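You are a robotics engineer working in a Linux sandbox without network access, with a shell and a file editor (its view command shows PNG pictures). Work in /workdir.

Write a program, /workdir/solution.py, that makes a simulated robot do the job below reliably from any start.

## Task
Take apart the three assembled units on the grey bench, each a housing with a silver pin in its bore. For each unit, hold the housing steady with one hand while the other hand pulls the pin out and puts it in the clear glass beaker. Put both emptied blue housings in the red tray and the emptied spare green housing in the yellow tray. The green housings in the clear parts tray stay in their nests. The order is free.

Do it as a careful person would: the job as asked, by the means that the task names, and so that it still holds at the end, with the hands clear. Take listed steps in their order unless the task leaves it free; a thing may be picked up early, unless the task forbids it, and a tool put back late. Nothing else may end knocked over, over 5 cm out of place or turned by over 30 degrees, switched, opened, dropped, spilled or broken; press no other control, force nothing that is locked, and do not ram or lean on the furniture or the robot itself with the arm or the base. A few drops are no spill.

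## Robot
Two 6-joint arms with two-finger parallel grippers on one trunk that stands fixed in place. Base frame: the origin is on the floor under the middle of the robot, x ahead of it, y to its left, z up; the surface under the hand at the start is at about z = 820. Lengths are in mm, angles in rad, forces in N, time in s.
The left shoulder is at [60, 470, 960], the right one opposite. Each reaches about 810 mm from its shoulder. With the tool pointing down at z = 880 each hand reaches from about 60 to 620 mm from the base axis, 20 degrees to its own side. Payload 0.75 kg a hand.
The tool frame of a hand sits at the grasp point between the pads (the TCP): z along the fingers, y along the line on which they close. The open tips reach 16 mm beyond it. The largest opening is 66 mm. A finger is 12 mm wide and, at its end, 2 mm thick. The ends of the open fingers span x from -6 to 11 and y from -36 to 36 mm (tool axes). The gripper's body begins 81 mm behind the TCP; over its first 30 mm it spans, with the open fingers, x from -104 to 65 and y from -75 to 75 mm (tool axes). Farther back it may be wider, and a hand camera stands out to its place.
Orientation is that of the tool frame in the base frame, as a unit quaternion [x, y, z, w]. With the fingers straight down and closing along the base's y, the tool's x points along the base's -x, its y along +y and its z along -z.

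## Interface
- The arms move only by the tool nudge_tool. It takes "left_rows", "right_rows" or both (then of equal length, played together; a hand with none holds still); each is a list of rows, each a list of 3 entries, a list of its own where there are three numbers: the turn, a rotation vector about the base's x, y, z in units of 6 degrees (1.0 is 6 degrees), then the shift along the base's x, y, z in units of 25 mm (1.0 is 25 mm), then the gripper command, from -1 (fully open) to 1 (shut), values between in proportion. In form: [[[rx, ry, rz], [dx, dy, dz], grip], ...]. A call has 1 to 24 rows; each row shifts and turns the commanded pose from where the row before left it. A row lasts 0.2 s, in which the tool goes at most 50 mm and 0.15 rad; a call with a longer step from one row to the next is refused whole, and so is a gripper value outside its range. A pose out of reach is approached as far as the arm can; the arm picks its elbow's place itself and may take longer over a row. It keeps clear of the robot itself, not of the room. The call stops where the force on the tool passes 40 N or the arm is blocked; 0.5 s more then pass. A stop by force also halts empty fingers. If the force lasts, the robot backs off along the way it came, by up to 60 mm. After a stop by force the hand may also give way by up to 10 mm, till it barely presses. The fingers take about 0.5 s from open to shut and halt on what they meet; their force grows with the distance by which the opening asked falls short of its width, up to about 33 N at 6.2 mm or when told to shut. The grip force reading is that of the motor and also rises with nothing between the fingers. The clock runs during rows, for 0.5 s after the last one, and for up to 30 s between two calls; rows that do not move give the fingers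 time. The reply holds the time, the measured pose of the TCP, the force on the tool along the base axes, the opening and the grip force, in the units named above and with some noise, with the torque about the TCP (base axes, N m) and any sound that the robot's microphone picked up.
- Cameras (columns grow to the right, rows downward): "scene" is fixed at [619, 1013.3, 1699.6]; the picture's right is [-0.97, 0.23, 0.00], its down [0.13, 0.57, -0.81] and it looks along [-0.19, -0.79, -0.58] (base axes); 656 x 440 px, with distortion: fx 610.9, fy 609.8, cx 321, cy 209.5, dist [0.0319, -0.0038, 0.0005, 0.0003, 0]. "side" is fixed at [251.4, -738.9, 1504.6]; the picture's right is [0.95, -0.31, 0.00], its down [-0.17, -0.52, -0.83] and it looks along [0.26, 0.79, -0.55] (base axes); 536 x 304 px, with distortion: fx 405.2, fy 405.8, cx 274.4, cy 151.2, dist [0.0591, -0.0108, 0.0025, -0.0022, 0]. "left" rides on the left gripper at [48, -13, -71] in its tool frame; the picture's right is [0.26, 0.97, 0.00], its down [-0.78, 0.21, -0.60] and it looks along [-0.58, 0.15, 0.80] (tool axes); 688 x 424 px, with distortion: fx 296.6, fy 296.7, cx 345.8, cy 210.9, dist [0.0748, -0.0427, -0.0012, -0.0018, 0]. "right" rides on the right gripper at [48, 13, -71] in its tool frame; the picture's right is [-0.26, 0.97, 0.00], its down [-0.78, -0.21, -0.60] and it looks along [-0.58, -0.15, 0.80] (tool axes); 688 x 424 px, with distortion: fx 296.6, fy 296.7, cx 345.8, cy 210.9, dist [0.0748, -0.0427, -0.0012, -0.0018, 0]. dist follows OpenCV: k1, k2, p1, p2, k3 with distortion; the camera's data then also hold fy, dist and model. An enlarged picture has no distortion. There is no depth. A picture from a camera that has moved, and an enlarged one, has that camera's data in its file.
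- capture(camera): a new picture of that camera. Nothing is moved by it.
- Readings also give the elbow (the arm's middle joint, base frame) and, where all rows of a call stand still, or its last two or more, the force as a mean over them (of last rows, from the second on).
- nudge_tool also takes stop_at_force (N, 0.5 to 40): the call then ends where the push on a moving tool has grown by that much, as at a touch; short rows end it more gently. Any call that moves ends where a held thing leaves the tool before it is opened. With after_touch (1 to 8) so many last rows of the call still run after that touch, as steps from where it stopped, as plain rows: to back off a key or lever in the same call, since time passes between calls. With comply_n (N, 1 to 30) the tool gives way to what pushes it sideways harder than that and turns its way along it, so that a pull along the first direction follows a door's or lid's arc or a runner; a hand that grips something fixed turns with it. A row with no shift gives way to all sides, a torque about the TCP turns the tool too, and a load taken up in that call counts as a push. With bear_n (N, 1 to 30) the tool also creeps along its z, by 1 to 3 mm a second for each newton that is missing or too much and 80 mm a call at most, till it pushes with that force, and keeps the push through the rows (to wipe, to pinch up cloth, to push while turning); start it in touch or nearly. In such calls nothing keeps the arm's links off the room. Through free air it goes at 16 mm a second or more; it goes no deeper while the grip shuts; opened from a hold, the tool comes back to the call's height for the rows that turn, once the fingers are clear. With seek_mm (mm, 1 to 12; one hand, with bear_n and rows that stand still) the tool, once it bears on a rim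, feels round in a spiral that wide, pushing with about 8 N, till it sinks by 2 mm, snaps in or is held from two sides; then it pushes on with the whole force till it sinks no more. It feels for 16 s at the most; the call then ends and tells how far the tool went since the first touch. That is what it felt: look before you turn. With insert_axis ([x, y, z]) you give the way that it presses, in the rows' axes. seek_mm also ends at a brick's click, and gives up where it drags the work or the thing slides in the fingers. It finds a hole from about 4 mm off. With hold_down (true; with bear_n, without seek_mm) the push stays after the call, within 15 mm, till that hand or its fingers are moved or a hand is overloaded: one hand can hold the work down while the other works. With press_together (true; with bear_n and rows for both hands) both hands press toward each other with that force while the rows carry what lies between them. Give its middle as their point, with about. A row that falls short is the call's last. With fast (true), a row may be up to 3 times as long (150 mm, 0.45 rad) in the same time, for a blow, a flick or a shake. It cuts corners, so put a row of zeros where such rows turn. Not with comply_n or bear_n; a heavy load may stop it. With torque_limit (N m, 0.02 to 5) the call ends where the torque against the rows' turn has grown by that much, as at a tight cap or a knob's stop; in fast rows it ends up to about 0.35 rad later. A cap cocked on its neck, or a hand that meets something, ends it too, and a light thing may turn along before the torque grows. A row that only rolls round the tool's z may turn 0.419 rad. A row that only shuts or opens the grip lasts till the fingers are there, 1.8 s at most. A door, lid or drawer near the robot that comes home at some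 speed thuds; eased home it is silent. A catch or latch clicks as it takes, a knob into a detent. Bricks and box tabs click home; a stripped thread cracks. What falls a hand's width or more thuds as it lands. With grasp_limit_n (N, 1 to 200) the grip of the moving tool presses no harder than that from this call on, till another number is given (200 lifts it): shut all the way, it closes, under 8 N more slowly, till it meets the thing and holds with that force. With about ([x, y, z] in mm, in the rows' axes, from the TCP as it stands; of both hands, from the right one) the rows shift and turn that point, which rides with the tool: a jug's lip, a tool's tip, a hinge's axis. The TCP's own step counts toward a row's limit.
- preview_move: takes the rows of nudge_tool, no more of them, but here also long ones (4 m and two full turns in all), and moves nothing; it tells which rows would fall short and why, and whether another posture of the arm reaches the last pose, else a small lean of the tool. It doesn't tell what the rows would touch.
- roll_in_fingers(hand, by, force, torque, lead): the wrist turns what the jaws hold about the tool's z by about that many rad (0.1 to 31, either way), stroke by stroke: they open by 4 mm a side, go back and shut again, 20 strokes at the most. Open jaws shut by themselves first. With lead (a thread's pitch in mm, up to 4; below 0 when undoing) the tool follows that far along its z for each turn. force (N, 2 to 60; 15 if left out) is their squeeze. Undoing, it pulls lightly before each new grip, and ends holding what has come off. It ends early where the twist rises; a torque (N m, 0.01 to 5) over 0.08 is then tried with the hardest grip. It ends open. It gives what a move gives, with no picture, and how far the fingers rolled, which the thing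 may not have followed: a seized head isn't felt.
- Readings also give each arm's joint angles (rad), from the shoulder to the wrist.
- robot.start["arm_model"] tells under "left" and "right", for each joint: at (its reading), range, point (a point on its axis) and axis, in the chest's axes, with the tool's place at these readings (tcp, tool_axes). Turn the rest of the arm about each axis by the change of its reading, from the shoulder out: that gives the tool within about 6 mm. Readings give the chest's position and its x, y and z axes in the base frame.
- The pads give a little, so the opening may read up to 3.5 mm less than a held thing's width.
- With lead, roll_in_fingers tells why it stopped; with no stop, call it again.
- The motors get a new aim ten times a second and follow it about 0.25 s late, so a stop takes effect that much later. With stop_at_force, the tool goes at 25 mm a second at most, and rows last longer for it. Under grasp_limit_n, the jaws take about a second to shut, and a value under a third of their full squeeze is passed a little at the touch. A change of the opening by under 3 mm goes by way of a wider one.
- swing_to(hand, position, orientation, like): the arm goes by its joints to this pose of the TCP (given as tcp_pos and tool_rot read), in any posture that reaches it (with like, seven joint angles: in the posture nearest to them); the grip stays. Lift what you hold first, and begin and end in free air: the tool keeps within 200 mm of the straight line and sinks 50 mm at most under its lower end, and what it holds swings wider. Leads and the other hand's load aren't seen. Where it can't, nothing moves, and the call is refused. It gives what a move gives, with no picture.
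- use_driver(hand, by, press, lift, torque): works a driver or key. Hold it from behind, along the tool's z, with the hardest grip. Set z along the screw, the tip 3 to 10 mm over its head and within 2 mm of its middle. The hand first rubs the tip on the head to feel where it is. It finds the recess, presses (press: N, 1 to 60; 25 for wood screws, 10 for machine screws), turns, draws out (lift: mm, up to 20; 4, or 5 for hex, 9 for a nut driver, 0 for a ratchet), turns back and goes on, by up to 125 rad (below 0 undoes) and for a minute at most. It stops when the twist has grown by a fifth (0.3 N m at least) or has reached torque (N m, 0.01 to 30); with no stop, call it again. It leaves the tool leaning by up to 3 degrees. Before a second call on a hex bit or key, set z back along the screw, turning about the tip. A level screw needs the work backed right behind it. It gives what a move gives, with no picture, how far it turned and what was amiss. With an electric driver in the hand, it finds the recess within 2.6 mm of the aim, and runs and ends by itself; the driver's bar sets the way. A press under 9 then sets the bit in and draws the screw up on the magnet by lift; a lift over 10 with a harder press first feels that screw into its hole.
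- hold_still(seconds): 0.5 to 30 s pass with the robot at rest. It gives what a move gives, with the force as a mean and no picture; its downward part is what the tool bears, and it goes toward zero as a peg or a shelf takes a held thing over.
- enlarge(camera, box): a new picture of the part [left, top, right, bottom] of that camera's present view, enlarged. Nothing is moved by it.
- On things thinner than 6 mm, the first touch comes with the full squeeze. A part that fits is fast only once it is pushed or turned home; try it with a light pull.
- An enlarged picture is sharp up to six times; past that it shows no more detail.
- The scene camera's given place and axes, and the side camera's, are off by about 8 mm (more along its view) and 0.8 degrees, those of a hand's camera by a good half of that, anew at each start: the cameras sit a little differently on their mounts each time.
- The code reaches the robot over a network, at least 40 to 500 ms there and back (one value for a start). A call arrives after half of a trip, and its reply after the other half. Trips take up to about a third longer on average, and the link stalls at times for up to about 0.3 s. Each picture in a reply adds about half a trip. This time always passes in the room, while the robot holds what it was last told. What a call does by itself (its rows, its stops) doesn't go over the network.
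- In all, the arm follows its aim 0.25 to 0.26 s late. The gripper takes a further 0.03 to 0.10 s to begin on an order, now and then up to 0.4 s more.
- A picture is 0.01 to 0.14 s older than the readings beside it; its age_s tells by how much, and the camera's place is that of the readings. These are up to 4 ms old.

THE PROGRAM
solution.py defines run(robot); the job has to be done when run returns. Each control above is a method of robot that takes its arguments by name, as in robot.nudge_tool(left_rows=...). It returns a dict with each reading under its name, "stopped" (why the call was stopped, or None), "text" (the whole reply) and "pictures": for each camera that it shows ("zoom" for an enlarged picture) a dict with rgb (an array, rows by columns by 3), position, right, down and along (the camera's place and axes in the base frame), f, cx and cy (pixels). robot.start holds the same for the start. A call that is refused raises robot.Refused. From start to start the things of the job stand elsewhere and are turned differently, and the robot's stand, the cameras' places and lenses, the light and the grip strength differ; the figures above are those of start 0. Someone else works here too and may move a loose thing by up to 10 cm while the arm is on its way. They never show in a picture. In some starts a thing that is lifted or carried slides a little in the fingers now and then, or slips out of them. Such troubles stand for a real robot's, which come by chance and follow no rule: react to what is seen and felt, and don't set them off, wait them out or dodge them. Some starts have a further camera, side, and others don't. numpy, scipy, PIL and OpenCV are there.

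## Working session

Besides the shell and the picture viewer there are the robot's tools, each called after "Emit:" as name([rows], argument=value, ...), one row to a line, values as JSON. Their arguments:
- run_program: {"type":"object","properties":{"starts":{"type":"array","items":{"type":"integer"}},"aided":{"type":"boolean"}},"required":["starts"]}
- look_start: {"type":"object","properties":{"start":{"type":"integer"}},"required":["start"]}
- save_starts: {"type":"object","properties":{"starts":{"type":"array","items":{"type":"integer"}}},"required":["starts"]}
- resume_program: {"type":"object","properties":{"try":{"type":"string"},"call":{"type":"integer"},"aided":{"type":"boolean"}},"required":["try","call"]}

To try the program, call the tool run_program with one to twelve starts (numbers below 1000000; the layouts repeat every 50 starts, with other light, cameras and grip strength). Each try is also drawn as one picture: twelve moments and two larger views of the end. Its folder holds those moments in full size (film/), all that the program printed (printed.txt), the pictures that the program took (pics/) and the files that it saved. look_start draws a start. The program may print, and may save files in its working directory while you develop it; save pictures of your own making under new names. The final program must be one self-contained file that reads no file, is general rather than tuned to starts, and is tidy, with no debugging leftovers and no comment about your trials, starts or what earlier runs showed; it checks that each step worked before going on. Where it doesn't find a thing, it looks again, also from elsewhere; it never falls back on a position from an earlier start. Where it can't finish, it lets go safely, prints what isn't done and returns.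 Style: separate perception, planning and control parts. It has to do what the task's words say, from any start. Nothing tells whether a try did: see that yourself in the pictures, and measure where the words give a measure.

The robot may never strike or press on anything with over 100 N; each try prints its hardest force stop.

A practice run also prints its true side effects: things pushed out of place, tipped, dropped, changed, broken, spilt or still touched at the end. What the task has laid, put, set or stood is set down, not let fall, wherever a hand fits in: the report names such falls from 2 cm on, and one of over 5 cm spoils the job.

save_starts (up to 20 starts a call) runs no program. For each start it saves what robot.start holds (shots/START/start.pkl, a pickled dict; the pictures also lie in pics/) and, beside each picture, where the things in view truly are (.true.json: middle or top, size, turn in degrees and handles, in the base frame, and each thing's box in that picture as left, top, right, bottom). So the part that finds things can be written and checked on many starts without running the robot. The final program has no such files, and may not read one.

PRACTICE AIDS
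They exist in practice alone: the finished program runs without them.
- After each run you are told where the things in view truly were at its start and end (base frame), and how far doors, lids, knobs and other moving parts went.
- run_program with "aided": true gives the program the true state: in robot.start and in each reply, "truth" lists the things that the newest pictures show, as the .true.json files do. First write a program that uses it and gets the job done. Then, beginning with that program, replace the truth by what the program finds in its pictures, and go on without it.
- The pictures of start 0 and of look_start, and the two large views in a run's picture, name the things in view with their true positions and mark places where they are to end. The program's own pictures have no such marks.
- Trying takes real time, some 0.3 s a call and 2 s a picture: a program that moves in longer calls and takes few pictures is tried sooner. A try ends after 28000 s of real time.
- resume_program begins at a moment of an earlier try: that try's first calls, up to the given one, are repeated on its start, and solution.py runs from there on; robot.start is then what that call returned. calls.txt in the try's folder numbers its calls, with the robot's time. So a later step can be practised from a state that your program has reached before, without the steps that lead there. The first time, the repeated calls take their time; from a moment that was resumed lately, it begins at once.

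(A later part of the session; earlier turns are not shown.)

View /workdir/dev/m.png

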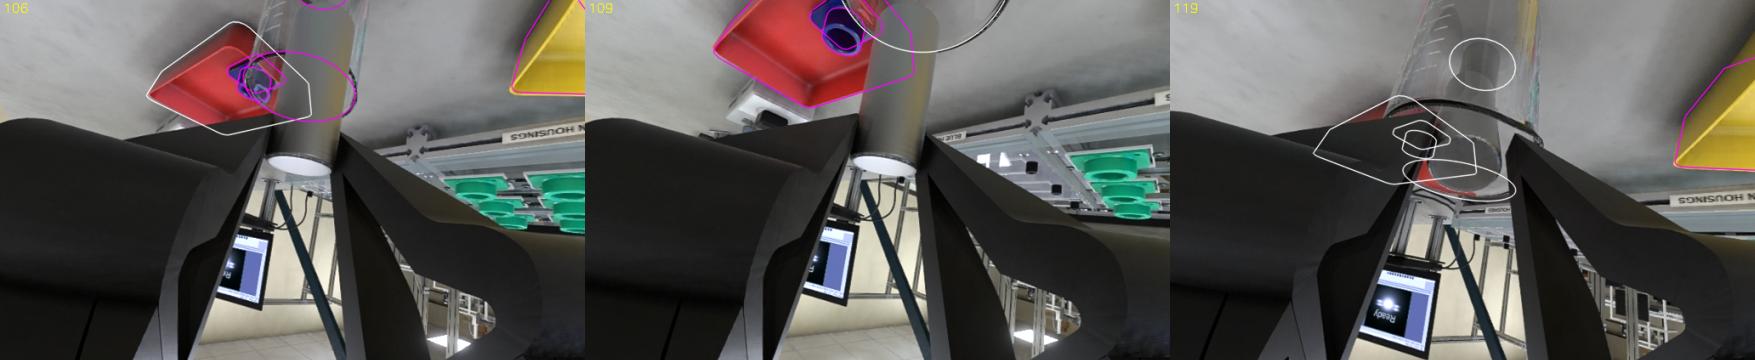

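```bash
cd /workdir; ls; ls src dev; wc -l src/*; cat src/a_head.py src/b_perc.py
```

```text
dev
lay.py
pics
runs
shots
solution.py
src
start0
dev:
cat.py
det.py
e1.py
e2.py
e3.py
e4.py
e5.py
e6.py
err.py
err0.py
err2.py
err_1.pkl
f0.png
f1.png
fing.py
fr.py
gmodel.py
jo.py
kin.py
lib0.py
load.py
m.png
m1.png
m2.png
m3.png
mk.sh
mos.py
moves.py
old_head.py
old_perc.py
ov.py
p0.txt
p1.txt
reobs.py
rep.py
s_blue0.png
s_blue1.png
s_green0.png
s_green1.png
shape.py
show.py
show2.py
srv0.py
srv1.py
t0.png
t1.png
t2.png
t3.png
t4.png
t5.png
t_perc.py
t_plan.py
t_sur.py
tr.sh
tray.py
two.py
vis0.py
x_drop.py
xd.sh

src:
a_head.py
b_perc.py
c_glass.py
d_world.py
e_plan.py
f_drive.py
g_task.py
z_dev.py
  208 src/a_head.py
  270 src/b_perc.py
   55 src/c_glass.py
  275 src/d_world.py
  493 src/e_plan.py
  137 src/f_drive.py
  256 src/g_task.py
   76 src/z_dev.py
 1770 total
"""Take apart three pin-and-housing units with two arms.

One hand holds a housing by its flange while the other draws the pin and stands it in the
beaker; the emptied housing then goes to the tray for its colour. Lengths are in mm and angles
in degrees. The world frame is the robot's base frame with the bench top at z = BENCH.
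"""
import functools
import itertools
from dataclasses import dataclass

import cv2
import numpy as np
from scipy import ndimage
from scipy.spatial import ConvexHull, cKDTree
from scipy.spatial.transform import Rotation

# ======================================================================================
# Dimensions and geometry
# ======================================================================================

BENCH = 820.0
UP = np.array([0.0, 0.0, 1.0])
WORK_AREA = ((220.0, 810.0), (-400.0, 400.0))
TWO_HANDED_REACH = 640.0  # no unit stands farther ahead than this

FLANGE_LENGTH, FLANGE_WIDTH, FLANGE_HEIGHT = 58.0, 48.0, 4.7
BOSS_RADIUS = {"blue": 18.1, "green": 20.0}
BOSS_HEIGHT = {"blue": 23.0, "green": 20.0}
BORE_RADIUS = 13.8
PIN_RADIUS = 12.5
PIN_LENGTH = {"blue": 57.0, "green": 48.0}
TRAY_WIDTH, TRAY_LENGTH, TRAY_HEIGHT, TRAY_FLOOR, TRAY_TAPER = 125.0, 190.0, 35.0, 3.0, 5.5
TRAY_FOR = {"blue": "red", "green": "yellow"}
HOW_MANY = {"red": 1, "yellow": 1, "blue": 2, "green": 1}
BEAKER_RIM, BEAKER_HEIGHT, BEAKER_BORE, BEAKER_SPOUT = 34.6, 94.0, 33.0, 40.0
BEAKER_FLOOR, BEAKER_RING = 3.5, 24.0

SIDES = {"left": 1, "right": -1}
UPPER_ARM, FOREARM, WRIST_TO_TOOL = 305.9, 300.0, 200.0
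FULL_OPENING = 66.0
TIPS = np.array([3.7, 0.0, 16.4])  # midway between the fingers' ends, in the tool frame
PADS = np.array([3.7, 0.0, 11.0])  # where round things are gripped


class Setback(Exception):
    """A step did not work, or cannot be done as things stand."""


def turn(vector):
    """The rotation matrix of a rotation vector."""
    return cv2.Rodrigues(np.radians(np.asarray(vector, float)))[0]


def turn_between(start, end):
    """The rotation vector, in world axes, that takes one orientation to another."""
    return Rotation.from_matrix(end @ start.T).as_rotvec(degrees=True)


def wrap(angle, period=360.0):
    return (angle + period / 2) % period - period / 2


def bearing(vector):
    return float(np.degrees(np.arctan2(vector[1], vector[0])))


def along(heading):
    return np.array([np.cos(np.radians(heading)), np.sin(np.radians(heading)), 0.0])


def length(vector):
    return float(np.linalg.norm(vector))


@dataclass(frozen=True, eq=False)
class Pose:
    """A rigid placement: origin p, axes in the columns of R."""
    p: np.ndarray
    R: np.ndarray

    def place(self, points):
        return np.asarray(points) @ self.R.T + self.p

    def local(self, points):
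        return (np.asarray(points) - self.p) @ self.R

    def __matmul__(self, other):
        return Pose(self.place(other.p), self.R @ other.R)

    def inverse(self):
        return Pose(-self.p @ self.R, self.R.T)

    def shifted(self, by):
        return Pose(self.p + by, self.R)

    def turned(self, by, pivot):
        rotation = turn(by)
        return Pose(pivot + rotation @ (self.p - pivot), rotation @ self.R)

    def varied(self, change):
        """Turned about its origin by change[:3] and shifted by change[3:]."""
        return Pose(self.p + change[3:], turn(change[:3]) @ self.R)

    def change_to(self, other):
        return np.r_[turn_between(self.R, other.R), other.p - self.p]

    @property
    def yaw(self):
        return bearing(self.R[:, 0])


def standing(x, y, yaw=0.0, z=BENCH):
    return Pose(np.array([x, y, z], float), turn([0, 0, yaw]))


def circle(radius, z=0.0, count=28):
    angles = np.arange(count) * 2 * np.pi / count
    return np.c_[radius * np.cos(angles), radius * np.sin(angles), np.full(count, z)]


def cylinder(radius, low, high):
    return np.vstack([circle(radius * 1.003, low), circle(radius * 1.003, high)])


def rounded_rectangle(size_x, size_y, radius, z):
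    corners = []
    for quarter, (sx, sy) in enumerate(((1, 1), (-1, 1), (-1, -1), (1, -1))):
        angles = np.linspace(0, np.pi / 2, 5) + quarter * np.pi / 2
        corners.append(np.c_[sx * (size_x / 2 - radius) + radius * np.cos(angles),
                             sy * (size_y / 2 - radius) + radius * np.sin(angles), np.full(5, z)])
    return np.vstack(corners)


def box(xs, ys, zs):
    return np.array(list(itertools.product(xs, ys, zs)), float)


def solid_parts(colour):
    """The convex parts of the housing or tray of this colour, in its own frame."""
    if colour in TRAY_FOR:
        flange = [rounded_rectangle(FLANGE_LENGTH, FLANGE_WIDTH, 8, z) for z in (0, FLANGE_HEIGHT)]
        return [np.vstack(flange), cylinder(BOSS_RADIUS[colour], FLANGE_HEIGHT, BOSS_HEIGHT[colour])]
    foot = rounded_rectangle(TRAY_WIDTH - 2 * TRAY_TAPER, TRAY_LENGTH - 2 * TRAY_TAPER, 14, 0)
    rim = [rounded_rectangle(TRAY_WIDTH, TRAY_LENGTH, 12, z) for z in (TRAY_HEIGHT - 1, TRAY_HEIGHT)]
    return [np.vstack([np.linspace(ring, np.roll(ring, 1, 0), 4)[:3].reshape(-1, 3) for ring in [foot] + rim])]


SOLIDS = {colour: solid_parts(colour) for colour in HOW_MANY}
PIN_SOLID = {colour: cylinder(PIN_RADIUS, 0, PIN_LENGTH[colour]) for colour in TRAY_FOR}


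class Linkage:
    """An arm's kinematics. A posture is (waist, shoulder, elbow, forearm roll, pitch, tool roll),
    all zero with the arm straight up."""

    def __init__(self, shoulder):
        self.shoulder = np.asarray(shoulder, float)

    def forearm(self, posture):
        """The frame at the elbow whose z runs to the wrist."""
        waist = turn([0, 0, posture[0]])
        elbow = self.shoulder + waist @ turn([0, posture[1], 0])[:, 2] * UPPER_ARM
        return Pose(elbow, waist @ turn([0, posture[1] + posture[2], 0]))

    def tool(self, posture):
        forearm = self.forearm(posture)
        axes = forearm.R @ turn([0, 0, posture[3]]) @ turn([0, posture[4], 0]) @ turn([0, 0, posture[5]])
        return Pose(forearm.place(FOREARM * UP) + axes[:, 2] * WRIST_TO_TOOL, axes)

    def posture(self, tool):
        """The posture with the elbow up and a positive pitch; a straight arm if out of reach."""
        wrist = tool.p - tool.R[:, 2] * WRIST_TO_TOOL - self.shoulder
        cosine = (wrist @ wrist - UPPER_ARM ** 2 - FOREARM ** 2) / (2 * UPPER_ARM * FOREARM)
        elbow = np.arccos(np.clip(cosine, -1, 1))
        shoulder = (np.arctan2(np.hypot(*wrist[:2]), wrist[2])
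                    - np.arctan2(FOREARM * np.sin(elbow), UPPER_ARM + FOREARM * np.cos(elbow)))
        arm = [bearing(wrist), np.degrees(shoulder), np.degrees(elbow)]
        rest = self.forearm(arm).R.T @ tool.R
        pitch = np.degrees(np.arccos(np.clip(rest[2, 2], -1, 1)))
        return np.array(arm + [bearing(rest[:, 2]), pitch, bearing(rest[2] * [-1, 1, 1])])


def slopes(function, x):
    """A function's value and Jacobian."""
    value = function(x)
    return value, np.array([function(x + 1e-3 * step) - value for step in np.eye(len(x))]).T / 1e-3


def robust_weights(misfit, scale):
    """Neighbouring points of an outline are not independent, so they count as 30 at most."""
    return min(1, 30 / len(misfit)) / max(1, scale / 4) ** 2 / (1 + (misfit / scale) ** 2)


def solve(residuals, spread, scales, start=None, rounds=5):
    """Robust least squares with a zero-mean Gaussian prior; residuals are in units of their noise."""
    prior = 1 / np.asarray(spread, float) ** 2
    x = np.zeros(len(prior)) if start is None else np.array(start, float)
    for scale in scales:
        for _ in range(rounds):
            misfit, jacobian = slopes(residuals, x)
            weighted = jacobian.T * robust_weights(misfit, scale)
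            step = np.linalg.solve(np.diag(prior) + weighted @ jacobian, -prior * x - weighted @ misfit)
            x += step
            if np.abs(step).max() < 0.02 * scale:
                break
    return x


# ======================================================================================
# Perception: pictures
# ======================================================================================

NEAREST = 12.0  # what is closer to a camera's plane than this is out of its field


class View:
    """A white-balanced picture, its lens, and the camera model that tells where it was taken."""

    def __init__(self, picture, camera):
        self.camera = camera
        self.posture = None  # of the arm that carries the camera
        self.image = white_balanced(picture["rgb"])
        self.size = np.array(self.image.shape[1::-1])
        self.f = picture["f"]
        self.lens = np.array([[self.f, 0, picture["cx"]],
                              [0, picture.get("fy", self.f), picture["cy"]], [0, 0, 1.0]])
        self.distortion = np.array(picture.get("dist", np.zeros(5)), float)
        axes = np.array([picture["right"], picture["down"], picture["along"]], float).T
        self.stated = Pose(np.array(picture["position"], float), Rotation.from_matrix(axes).as_matrix())
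        brightest = self.image.max(2)
        black = (brightest < 88) & (brightest - self.image.min(2) < 8 + 0.15 * brightest)
        self.robot = ndimage.binary_opening(black, np.ones((7, 7)))  # the robot is nearly black
        self.near_robot = ndimage.binary_dilation(self.robot, iterations=4)

    @property
    def pose(self):
        return self.camera.viewpoint(self, self.camera.errors)

    def pixels(self, points, pose=None):
        """Where world points appear; those behind the camera or far outside its field at -1e4."""
        local = (pose or self.pose).local(points)
        flat = local[..., :2] / np.maximum(local[..., 2:], 1e-3)
        x, y = flat[..., 0], flat[..., 1]
        square = x * x + y * y
        k1, k2, p1, p2, k3 = self.distortion
        radial = 1 + square * (k1 + square * (k2 + square * k3))
        bent = np.stack([x * radial + 2 * p1 * x * y + p2 * (square + 2 * x * x),
                         y * radial + p1 * (square + 2 * y * y) + 2 * p2 * x * y], -1)
        return np.where(square[..., None] < 2.2, bent * np.diag(self.lens)[:2] + self.lens[:2, 2], -1e4)

    def flatten(self, pixels):
        """Pixels as undistorted coordinates on the plane one unit before the camera."""
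        pixels = np.asarray(pixels, float).reshape(-1, 1, 2)
        return cv2.undistortPoints(pixels, self.lens, self.distortion).reshape(-1, 2)

    def on_level(self, pixel, z):
        """Where the ray of a pixel meets the level z."""
        pose = self.pose
        ray = pose.R @ np.r_[self.flatten(pixel)[0], 1.0]
        return pose.p + ray * (z - pose.p[2]) / min(ray[2], -1e-3)

    def scale_at(self, point):
        """Pixels per mm at a world point."""
        return self.f / max(self.pose.local(point)[2], 1.0)

    def shows(self, pixels):
        """Which of these pixels lie in the picture and are not hidden by the robot."""
        inside = ((pixels > 1) & (pixels < self.size - 2)).all(-1)
        return inside & (sample(self.near_robot, pixels) < 0.5)


def white_balanced(rgb):
    """The picture scaled so that its grey parts, mostly the bench, are (150, 150, 150)."""
    image = np.asarray(rgb, np.float32)
    few = image[::4, ::4].reshape(-1, 3)
    high, low = few.max(1), few.min(1)
    grey = few[(high > 75) & (high < 240) & (high - low < 0.33 * high)]
    return image * (150 / np.median(grey, 0)) if len(grey) > 100 else image


def sample(picture, pixels):
    """Bilinear values of a one-channel picture; zero outside it."""
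    return ndimage.map_coordinates(picture, [pixels[..., 1], pixels[..., 0]], np.float32, order=1)


def colour_score(image, colour):
    """Positive on things of this colour; it passes zero at their edge."""
    red, green, blue = np.moveaxis(image, -1, 0)
    if colour == "blue":
        return blue - 1.3 * np.maximum(red, green) - 8
    if colour == "green":
        return np.minimum(green - 1.45 * red - 12, 3 * (green - blue) + 10)
    if colour == "red":
        return red - 1.5 * np.maximum(green, blue) - 8
    return np.minimum(red, 1.15 * green) - 1.6 * blue - 8


def edge_of(mask, score):
    """The sub-pixel points on the mask's border at which the score passes zero."""
    points = []
    for dy, dx in ((1, 0), (0, 1)):
        height, width = mask.shape[0] - dy, mask.shape[1] - dx
        first, second = score[:height, :width], score[dy:, dx:]
        y, x = np.nonzero((mask[:height, :width] != mask[dy:, dx:]) & (first * second < 0))
        share = first[y, x] / (first[y, x] - second[y, x])
        points.append(np.c_[x + dx * share, y + dy * share])
    return np.vstack(points)


def thinned(points, count):
    return points[np.linspace(0, len(points) - 1, min(count, len(points))).astype(int)]


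def silhouette(points):
    """The convex outline of points in a camera's frame, on the plane one unit before it."""
    points = points[points[:, 2] > min(NEAREST, np.median(points[:, 2]))]
    flat = points[:, :2] / np.maximum(points[:, 2:], 1.0)
    return flat[cv2.convexHull((flat * 1000).astype(np.float32), returnPoints=False).ravel()]


def outside_by(outline, points):
    """The signed distance of points from a convex outline."""
    edges = np.roll(outline, -1, 0) - outline
    normals = edges[:, ::-1] * [1, -1] / np.maximum(np.hypot(*edges.T), 1e-12)[:, None]
    return (points @ normals.T - (normals * outline).sum(1)).max(1)


@dataclass(eq=False)
class Blob:
    middle: np.ndarray
    area: int
    edge: np.ndarray  # flattened, without the stretches that the robot or the border cuts


def find_blobs(view, colour):
    score = colour_score(view.image, colour)
    labels, _ = ndimage.label(ndimage.binary_closing(score > 0) | (score > 0))
    blobs = []
    for label, window in enumerate(ndimage.find_objects(labels), 1):
        window = tuple(slice(max(0, span.start - 2), span.stop + 2) for span in window)
        mask = labels[window] == label
        if mask.sum() < 60:
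            continue
        mask = ndimage.binary_fill_holes(mask)
        corner = np.array([window[1].start, window[0].start])
        edge = edge_of(mask, score[window]) + corner
        edge = edge[view.shows(edge)]
        if len(edge) >= 24:
            blobs.append(Blob(np.argwhere(mask).mean(0)[::-1] + corner, int(mask.sum()), view.flatten(edge)))
    return blobs


class Sighting:
    """The pose at which the silhouette of some convex parts fits edge points of one view.

    Points that an occluder, a convex part given in the same frame, may explain are left out.
    """

    def __init__(self, view, parts, edge, pose, occluder=None, grain=0.17):
        self.view, self.parts, self.occluder, self.pose = view, parts, occluder, pose
        self.camera = view.pose
        self.edge = self.used = thinned(edge, 160)
        self.distance = length(pose.p - self.camera.p)
        self.noise = max(0.4 / view.f, grain / self.distance)
        self.swell = 0.0  # blur makes a whole outline a little too wide or too narrow

    def misfit(self, pose, swell):
        relative = self.camera.inverse() @ pose
        gaps = [outside_by(silhouette(relative.place(part)), self.used) for part in self.parts]
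        return np.min(gaps, 0) / self.noise - swell

    def gaps(self):
        """How far each edge point lies outside the outline, in mm."""
        return self.misfit(self.pose, self.swell) * self.noise * self.distance

    def refine(self, spread, errors, rounds=5):
        """Fit within the spread of (turn, shift), allowing for each of these errors (mm) in turn."""
        start, change = self.pose, np.zeros(7)
        for error in errors:
            if self.occluder is not None:
                outline = silhouette(self.camera.local(self.pose.place(self.occluder)))
                free = outside_by(outline, self.edge) > 3 * self.noise
                self.used = self.edge[free] if free.sum() > 12 else self.edge
            scale = max(1.5, error / self.distance / self.noise)
            change = solve(lambda x: self.misfit(start.varied(x[1:]), x[0]), np.r_[1.0, spread],
                           [scale], change, rounds)
            self.pose, self.swell = start.varied(change[1:]), change[0]
        return self

    @property
    def agreement(self):
        """The share of the edge that lies on the outline."""
        return float(np.mean(np.abs(self.misfit(self.pose, self.swell)) < 2.5))

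    @property
    def spill(self):
        """The share of the edge that lies outside the outline, which no shadow or label explains."""
        return float(np.mean(self.misfit(self.pose, self.swell) > 4))

    @property
    def coverage(self):
        """The share of the whole outline that the edge confirms."""
        outline = silhouette(self.camera.local(self.pose.place(np.vstack(self.parts))))
        offsets = self.used[np.abs(self.misfit(self.pose, self.swell)) < 2.5] - outline.mean(0)
        offsets = offsets @ np.linalg.inv(np.linalg.cholesky(np.cov(outline.T) + 1e-12 * np.eye(2))).T
        sectors = np.bincount(np.floor(np.arctan2(*offsets.T) / np.pi * 8).astype(int) % 16, minlength=16)
        return float(np.mean(sectors >= 2))

    @property
    def convincing(self):
        return self.coverage > 0.5 and self.agreement > 0.5 and self.spill < 0.15

    def as_measurement(self):
        """(W, b) such that W @ change + b is the fit's whitened misfit for a change of the pose."""
        misfit, jacobian = slopes(lambda x: self.misfit(self.pose.varied(x[1:]), x[0]),
                                  np.r_[self.swell, np.zeros(6)])
        rows = np.c_[jacobian, misfit] * np.sqrt(robust_weights(misfit, 1.5))[:, None]
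        triangle = np.linalg.qr(np.vstack([rows, np.r_[1.0, np.zeros(6), self.swell]]), "r")
        return triangle[1:7, 1:7], triangle[1:7, 7]


def fit_blob(view, blob, colour, occluder, spread, level=BENCH):
    """The best fit of an upright housing or tray to a blob, whatever its place and yaw."""
    size = 20 if colour in TRAY_FOR else 60
    x, y, _ = view.on_level(blob.middle, level + size / 2.5)
    fits = [Sighting(view, SOLIDS[colour], blob.edge, standing(x, y, yaw, level), occluder)
            .refine([1e-3, 1e-3, 90, 150, 150, 1e-3], (size, size / 5), rounds=3) for yaw in (0, 45, 90, 135)]
    best = min(fits, key=lambda fit: np.log1p(np.abs(fit.misfit(fit.pose, fit.swell)) / 3).mean())
    return best.refine([spread[0], spread[1], 90, 150, 150, spread[5]], (size / 5, size / 15, 0))


# ---- The hand cameras' true place on the hands, from the fingers in their pictures ----

def finger_end(sign):
    """The last 35 mm of a fully open finger, in the tool frame."""
    half = FULL_OPENING / 2
    return np.vstack([box((-1.3, 8.7), sign * (half + np.array([0, 1.65])), [TIPS[2]]),
                      box((-13.2, 16.1), sign * (half + np.array([3.1, 15.9])), [TIPS[2] - 35])])


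def fit_mount(views, nominal):
    """The camera's pose in the tool frame, and how well it fits, from views with open fingers.

    The fingers stay put while the background changes, so the brightest of several views shows them
    on a light ground.
    """
    view = views[0]
    score = 95 - np.max([other.image.max(2) for other in views], 0)
    labels, _ = ndimage.label(ndimage.binary_opening(score > 0, iterations=2))
    large = np.bincount(labels.ravel()) > 6000
    large[0] = False
    mask = ndimage.binary_dilation(large[labels], iterations=3) & (score > 0)
    edge = edge_of(ndimage.binary_fill_holes(mask), score)
    fingers, tips = [], []
    for sign in (-1, 1):
        end, root = view.pixels(finger_end(sign).reshape(2, 4, 3).mean(1), nominal)
        near = edge[np.linalg.norm(edge - end, axis=1) < 80]
        if len(near) < 40:
            return nominal, 0.0
        tip = near[np.argmax(near @ (end - root))]
        tips.append((finger_end(sign)[:4].mean(0), tip))
        fingers.append((finger_end(sign),
                        view.flatten(thinned(edge[np.linalg.norm(edge - tip, axis=1) < 90], 150))))

    def tip_misfit(change):
        return np.concatenate([view.pixels(point, nominal.varied(change)) - tip for point, tip in tips]) / 4

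    def misfit(change):
        camera = nominal.varied(change)
        return np.concatenate([outside_by(silhouette(camera.local(finger)), points)
                               for finger, points in fingers]) * view.f / 0.3

    spread = [0.3] * 3 + [3.5] * 3
    change = solve(tip_misfit, spread, (10,))
    change = solve(misfit, spread, (20, 6, 2), change, rounds=8)
    return nominal.varied(change), float(np.mean(np.abs(misfit(change)) < 2))
```

```bash
cd /workdir; cat src/c_glass.py src/d_world.py
```

```text
# ---- The beaker: its rim shows as a thin dark ring ----

RIM = circle(BEAKER_RIM, BEAKER_HEIGHT, 72)


def ridge(inner, middle, outer):
    """How much darker a spot is than both of its neighbours, as a share of their brightness."""
    ground = np.minimum(inner, outer)
    return np.where(np.minimum(ground, middle) > 0, np.clip(1 - middle / (ground + 15), -0.1, 0.3), 0)


def rim_scores(view, xs, ys):
    """How much a beaker's rim shows round each place of a grid with 1 mm steps."""
    border = int(BEAKER_RIM) + 8
    wide = [np.arange(axis[0] - border, axis[-1] + border + 0.5) for axis in (xs, ys)]
    plane = np.stack(np.meshgrid(*wide, [BENCH + BEAKER_HEIGHT], indexing="ij"), -1)[:, :, 0]
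    level = sample(view.image.mean(2) * ~view.robot, view.pixels(plane))

    def ring_point(radius, heading):
        x, y = np.round(border + radius * along(heading)[:2]).astype(int)
        return level[x:x + len(xs), y:y + len(ys)]

    return np.mean([ridge(*(ring_point(BEAKER_RIM + step, heading) for step in (-4, 0, 4)))
                    for heading in range(0, 360, 9)], 0)


def best_rim_place(views, x_range, y_range):
    """The place that the views together take for the beaker's, and the strength of their vote."""
    xs, ys = np.arange(*x_range), np.arange(*y_range)
    slack = 1 if len(views) == 1 else 7
    votes = sum(ndimage.maximum_filter(rim_scores(view, xs, ys), slack) for view in views)
    row, column = np.unravel_index(np.argmax(ndimage.uniform_filter(votes, slack)), votes.shape)
    return standing(xs[row], ys[column]), float(votes[row, column])


def sight_rim(view, pose, spread):
    """Fit the rim to the dark line near where this pose puts it; None if there is too little."""
    on_rim = view.pixels(pose.place(RIM))
    tangent = np.roll(on_rim, -1, 0) - np.roll(on_rim, 1, 0)
    across = tangent[:, ::-1] * [1, -1] / np.maximum(np.linalg.norm(tangent, axis=1), 1e-6)[:, None]
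    scale = view.scale_at(pose.place(BEAKER_HEIGHT * UP))
    steps = np.linspace(-1, 1, 41) * (2.5 * scale + 1)
    grey = ndimage.gaussian_filter(view.image.mean(2), max(0.3, 0.6 * scale)) * ~view.robot
    lines = on_rim[:, None] + steps[:, None] * across[:, None]
    inner, middle, outer = (sample(grey, lines + side * (2.2 * scale + 1) * across[:, None])
                            for side in (-1, 0, 1))
    darkest = np.argmax((np.minimum(inner, outer) - middle) * (ridge(inner, middle, outer) > 0), 1)
    rows = np.arange(len(RIM))
    points = lines[rows, darkest]
    found = (ridge(inner, middle, outer)[rows, darkest] > 0.14) & (darkest % 40 != 0) & view.shows(points)
    if found.sum() < 22:
        return None
    return Sighting(view, [RIM], view.flatten(points[found]), pose, grain=0.35).refine(spread, (1.5, 0))


# ======================================================================================
# Perception: the scene and the robot's own errors, estimated together
# ======================================================================================

FIXED_CAMERA_DOUBT = np.array([0.8] * 3 + [10.0] * 3)
JOINT_DOUBT = np.array([1.0, 1.0, 1.3, 3.0, 2.5, 3.0])
STAND_DOUBT = np.array([3.0] * 3)
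SLACK_DOUBT = np.array([0.3] * 3 + [1.2] * 3)
ANYWHERE = np.array([0.3, 0.3, 60.0, 100.0, 100.0, 0.7])
NUDGED = np.array([1.0, 1.0, 3.0, 3.0, 3.0, 1.2])
JOLTED = np.array([0.0, 0.0, 0.0, 8.0, 8.0, 0.0])
SHAPE_DOUBT = {"housing": np.array([0.4] * 3 + [0.3] * 3), "other": np.array([0.3] * 3 + [0.8] * 3)}


class FixedCamera:
    def __init__(self, picture):
        self.errors = np.zeros(6)
        self.overview = View(picture, self)

    @staticmethod
    def viewpoint(view, errors):
        return view.stated.varied(errors)


class Arm:
    """An arm as it truly is. Its errors are six joint offsets, a shift of its stand, and a slack
    at the tool that holds only near the present posture."""

    def __init__(self, name, shoulder):
        self.name, self.side = name, SIDES[name]
        self.linkage = Linkage(shoulder)
        self.errors = np.zeros(15)
        self.posture = None  # as read
        self.mount = None  # the camera in the tool frame
        self.opening = FULL_OPENING
        self.load = None

    def pose_at(self, posture, errors=None):
        errors = self.errors if errors is None else errors
        return self.linkage.tool(posture + errors[:6]).shifted(errors[6:9]).varied(errors[9:])

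    def posture_for(self, pose):
        return self.linkage.posture(pose.varied(-self.errors[9:]).shifted(-self.errors[6:9])) - self.errors[:6]

    @property
    def pose(self):
        return self.pose_at(self.posture)

    def viewpoint(self, view, errors):
        return self.pose_at(view.posture, errors) @ self.mount


class Thing:
    """A housing or tray, named by its colour, or the beaker."""

    def __init__(self, kind, pose):
        self.kind, self.base, self.errors = kind, pose, np.zeros(6)
        self.with_pin = kind in TRAY_FOR
        self.carried = False
        self.seen_in = None  # the last view that agreed with it
        self.measured_in = None  # the last one that showed enough to measure it

    @property
    def pose(self):
        return self.base.varied(self.errors)

    @property
    def footing(self):
        """Its pose without the estimate's tilt."""
        pose = self.pose
        return standing(*pose.p[:2], pose.yaw, pose.p[2])

    @property
    def occluder(self):
        return PIN_SOLID[self.kind] if self.with_pin else None


class Estimator:
    """A Kalman filter over the errors of cameras, arms and things."""

    def __init__(self):
        self.slots = {}
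        self.covariance = np.zeros((0, 0))

    def enrol(self, owner, spread):
        self.slots[owner] = len(self.covariance) + np.arange(len(spread))
        self.covariance = np.pad(self.covariance, (0, len(spread)))
        self.loosen(owner, spread)

    def loosen(self, owner, spread, keep=1.0):
        """Keep only a share of what is known of an owner's errors, and add this spread."""
        slot, keep = self.slots[owner], keep * np.ones(len(spread))
        owner.errors *= keep
        self.covariance[slot] *= keep[:, None]
        self.covariance[:, slot] *= keep
        self.covariance[slot, slot] += np.square(spread)

    def linked(self, view, thing):
        """The slots and errors that bear on a view of a thing, and the relative pose they give."""
        camera, split = view.camera, len(view.camera.errors)

        def relative(errors):
            return camera.viewpoint(view, errors[:split]).inverse() @ thing.base.varied(errors[split:])

        return np.r_[self.slots[camera], self.slots[thing]], np.r_[camera.errors, thing.errors], relative

    def doubt(self, view, thing):
        """The spread of a thing's turn and shift as it should appear in a view."""
        slots, errors, relative = self.linked(view, thing)
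        camera, expected = view.pose, thing.pose
        _, jacobian = slopes(lambda x: expected.change_to(camera @ relative(x)), errors)
        return np.sqrt(np.diag(jacobian @ self.covariance[np.ix_(slots, slots)] @ jacobian.T))

    def update(self, thing, sighting, gate=25.0):
        """Take a sighting in, unless it contradicts what is known."""
        slots, prior, relative = self.linked(sighting.view, thing)
        weights, offset = sighting.as_measurement()
        shape = weights * SHAPE_DOUBT["housing" if thing.kind in TRAY_FOR else "other"]
        errors = prior
        for _ in range(3):
            misfit, jacobian = slopes(
                lambda x: weights @ sighting.pose.change_to(sighting.camera @ relative(x)) + offset, errors)
            surprise = jacobian @ (errors - prior) - misfit
            cross = self.covariance[:, slots] @ jacobian.T
            trust = np.linalg.inv(jacobian @ cross[slots] + shape @ shape.T + np.eye(6))
            change = cross @ trust @ surprise
            errors = prior + change[slots]
        if surprise @ trust @ surprise > gate:
            return False
        for owner, slot in self.slots.items():
            owner.errors += change[slot]
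        self.covariance -= cross @ trust @ cross.T
        thing.seen_in = thing.measured_in = sighting.view
        return True


class World:
    """What is known of the robot and of the things of the job."""

    def __init__(self, start):
        self.estimator = Estimator()
        self.things = []
        self.row = np.array([np.inf, 0.0])  # the middle of the units as they stood at first
        self.cameras = {name: FixedCamera(picture) for name, picture in start["pictures"].items()
                        if name not in SIDES}
        self.arms = {name: Arm(name, np.add(start["chest position"], start["arm_model"][name]["point"][1]))
                     for name in SIDES}
        for camera in self.cameras.values():
            self.estimator.enrol(camera, FIXED_CAMERA_DOUBT)
        for arm in self.arms.values():
            self.estimator.enrol(arm, np.r_[JOINT_DOUBT, STAND_DOUBT, SLACK_DOUBT])

    def all_of(self, *kinds):
        return [thing for thing in self.things if thing.kind in kinds]

    def the(self, kind):
        if not self.all_of(kind):
            raise Setback(f"the {kind if kind == 'beaker' else kind + ' tray'} was not found")
        return self.all_of(kind)[0]

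    def other(self, arm):
        return next(other for other in self.arms.values() if other is not arm)

    def add(self, kind, pose):
        thing = Thing(kind, pose)
        self.things.append(thing)
        self.estimator.enrol(thing, ANYWHERE)
        return thing

    def put(self, thing, pose, spread):
        thing.base = pose
        self.estimator.loosen(thing, spread, keep=0.0)

    def arm_moved(self, arm, posture):
        """The slack measured in one posture fades with the distance from it."""
        if arm.posture is not None:
            change = arm.linkage.tool(arm.posture).change_to(arm.linkage.tool(posture))
            keep = np.exp(-length(change[:3]) / 60 - length(change[3:]) / 400)
            self.estimator.loosen(arm, np.r_[np.zeros(9), SLACK_DOUBT * np.sqrt(1 - keep ** 2)],
                                  np.r_[np.ones(9), np.full(6, keep)])
        arm.posture = posture

    def observe(self, view):
        """Follow the things that a view shows, also those that are new or have been moved."""
        blobs = {colour: find_blobs(view, colour) for colour in HOW_MANY}
        for colour in HOW_MANY:
            for thing in self.all_of(colour):
                if not thing.carried:
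                    self.follow(view, thing, blobs[colour])
        for colour in HOW_MANY:
            for blob in sorted(blobs[colour], key=lambda blob: -blob.area):
                self.identify(view, blob, colour)
        for beaker in self.all_of("beaker"):
            self.follow_beaker(view, beaker)

    def follow(self, view, thing, blobs):
        """Fit a thing where it is expected; the blobs that it explains are taken off the list."""
        corners = view.pose.local(thing.pose.place(np.vstack(SOLIDS[thing.kind])))
        corners = corners[corners[:, 2] > NEAREST]
        if len(corners) < 30:
            return
        doubt = self.estimator.doubt(view, thing)
        error = 2 * length(doubt[3:]) + 1
        own = [blob for blob in blobs if
               outside_by(silhouette(corners), view.flatten(blob.middle))[0] < error / corners[:, 2].mean()]
        if not own:
            return
        edge = np.vstack([blob.edge for blob in own])
        sighting = Sighting(view, SOLIDS[thing.kind], edge, thing.pose, thing.occluder)
        sighting.refine(2 * doubt + 0.3, (error, error / 3, 0))
        if sighting.spill > 0.15:
            return
        if sighting.agreement > 0.35 and sighting.coverage > 0.2 and self.estimator.update(thing, sighting):
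            thing.seen_in = view
        elif np.mean(Sighting(view, SOLIDS[thing.kind], edge, thing.pose).gaps() > error) < 0.03:
            thing.seen_in = view
        else:
            return
        blobs[:] = [blob for blob in blobs if blob not in own]

    def identify(self, view, blob, colour):
        """Take an unexplained blob for a thing that has been moved, or for one not seen before."""
        place = view.on_level(blob.middle, BENCH + 10)
        is_housing = colour in TRAY_FOR
        full = FLANGE_LENGTH * FLANGE_WIDTH if is_housing else TRAY_WIDTH * TRAY_LENGTH
        if not in_work_area(place) or not 0.1 < blob.area / view.scale_at(place) ** 2 / full < 2.6:
            return
        unseen = [thing for thing in self.all_of(colour) if thing.seen_in is not view and not thing.carried]
        thing = min(unseen, key=lambda thing: length(thing.pose.p - place), default=None)
        is_new = len(self.all_of(colour)) < HOW_MANY[colour] and not (is_housing and place[0] > TWO_HANDED_REACH)
        if thing is None or length(thing.pose.p - place) > (65 if is_new else 150):
            if not is_new:
                return
            thing = None
        occluder = thing.occluder if thing else PIN_SOLID.get(colour)
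        spread = 2 * self.estimator.doubt(view, thing) + 0.5 if thing else np.array([2, 2, 0, 0, 0, 15.0])
        sighting = fit_blob(view, blob, colour, occluder, spread)
        if not sighting.convincing:
            return
        thing = thing or self.add(colour, standing(*sighting.pose.p[:2], sighting.pose.yaw))
        if abs(wrap(sighting.pose.yaw - thing.pose.yaw)) > 90:
            sighting.pose = sighting.pose @ standing(0, 0, 180, 0)
        self.accept(thing, sighting)

    def accept(self, thing, sighting):
        """Take in a trusted sighting; if it contradicts what is known, the thing has been moved."""
        if not self.estimator.update(thing, sighting):
            self.put(thing, standing(*sighting.pose.p[:2], sighting.pose.yaw, thing.pose.p[2]), ANYWHERE)
            self.estimator.update(thing, sighting, gate=60.0)

    def follow_beaker(self, view, beaker):
        x, y, _ = beaker.pose.p
        doubt = self.estimator.doubt(view, beaker)
        reach = min(25, 3 * length(doubt[3:5]) + 3)
        place, vote = best_rim_place([view], (x - reach, x + reach), (y - reach, y + reach))
        if vote > 0.05:
            sighting = sight_rim(view, place, np.r_[2 * doubt[:2] + 0.3, 1e-3, 5, 5, 2 * doubt[5] + 0.5])
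            if sighting and sighting.agreement > 0.7:
                self.estimator.update(beaker, sighting)

    def find_beaker(self, views):
        """Search the whole bench; views from several sides leave no room for a false match."""
        place, vote = best_rim_place(views, *WORK_AREA)
        if vote < 0.2:
            return
        beaker = (self.all_of("beaker") or [self.add("beaker", place)])[0]
        self.put(beaker, place, np.array([0.3, 0.3, 1e-3, 5, 5, 0.7]))
        for view in views:
            self.follow_beaker(view, beaker)


def in_work_area(point):
    return all(low < value < high for value, (low, high) in zip(point, WORK_AREA))
```

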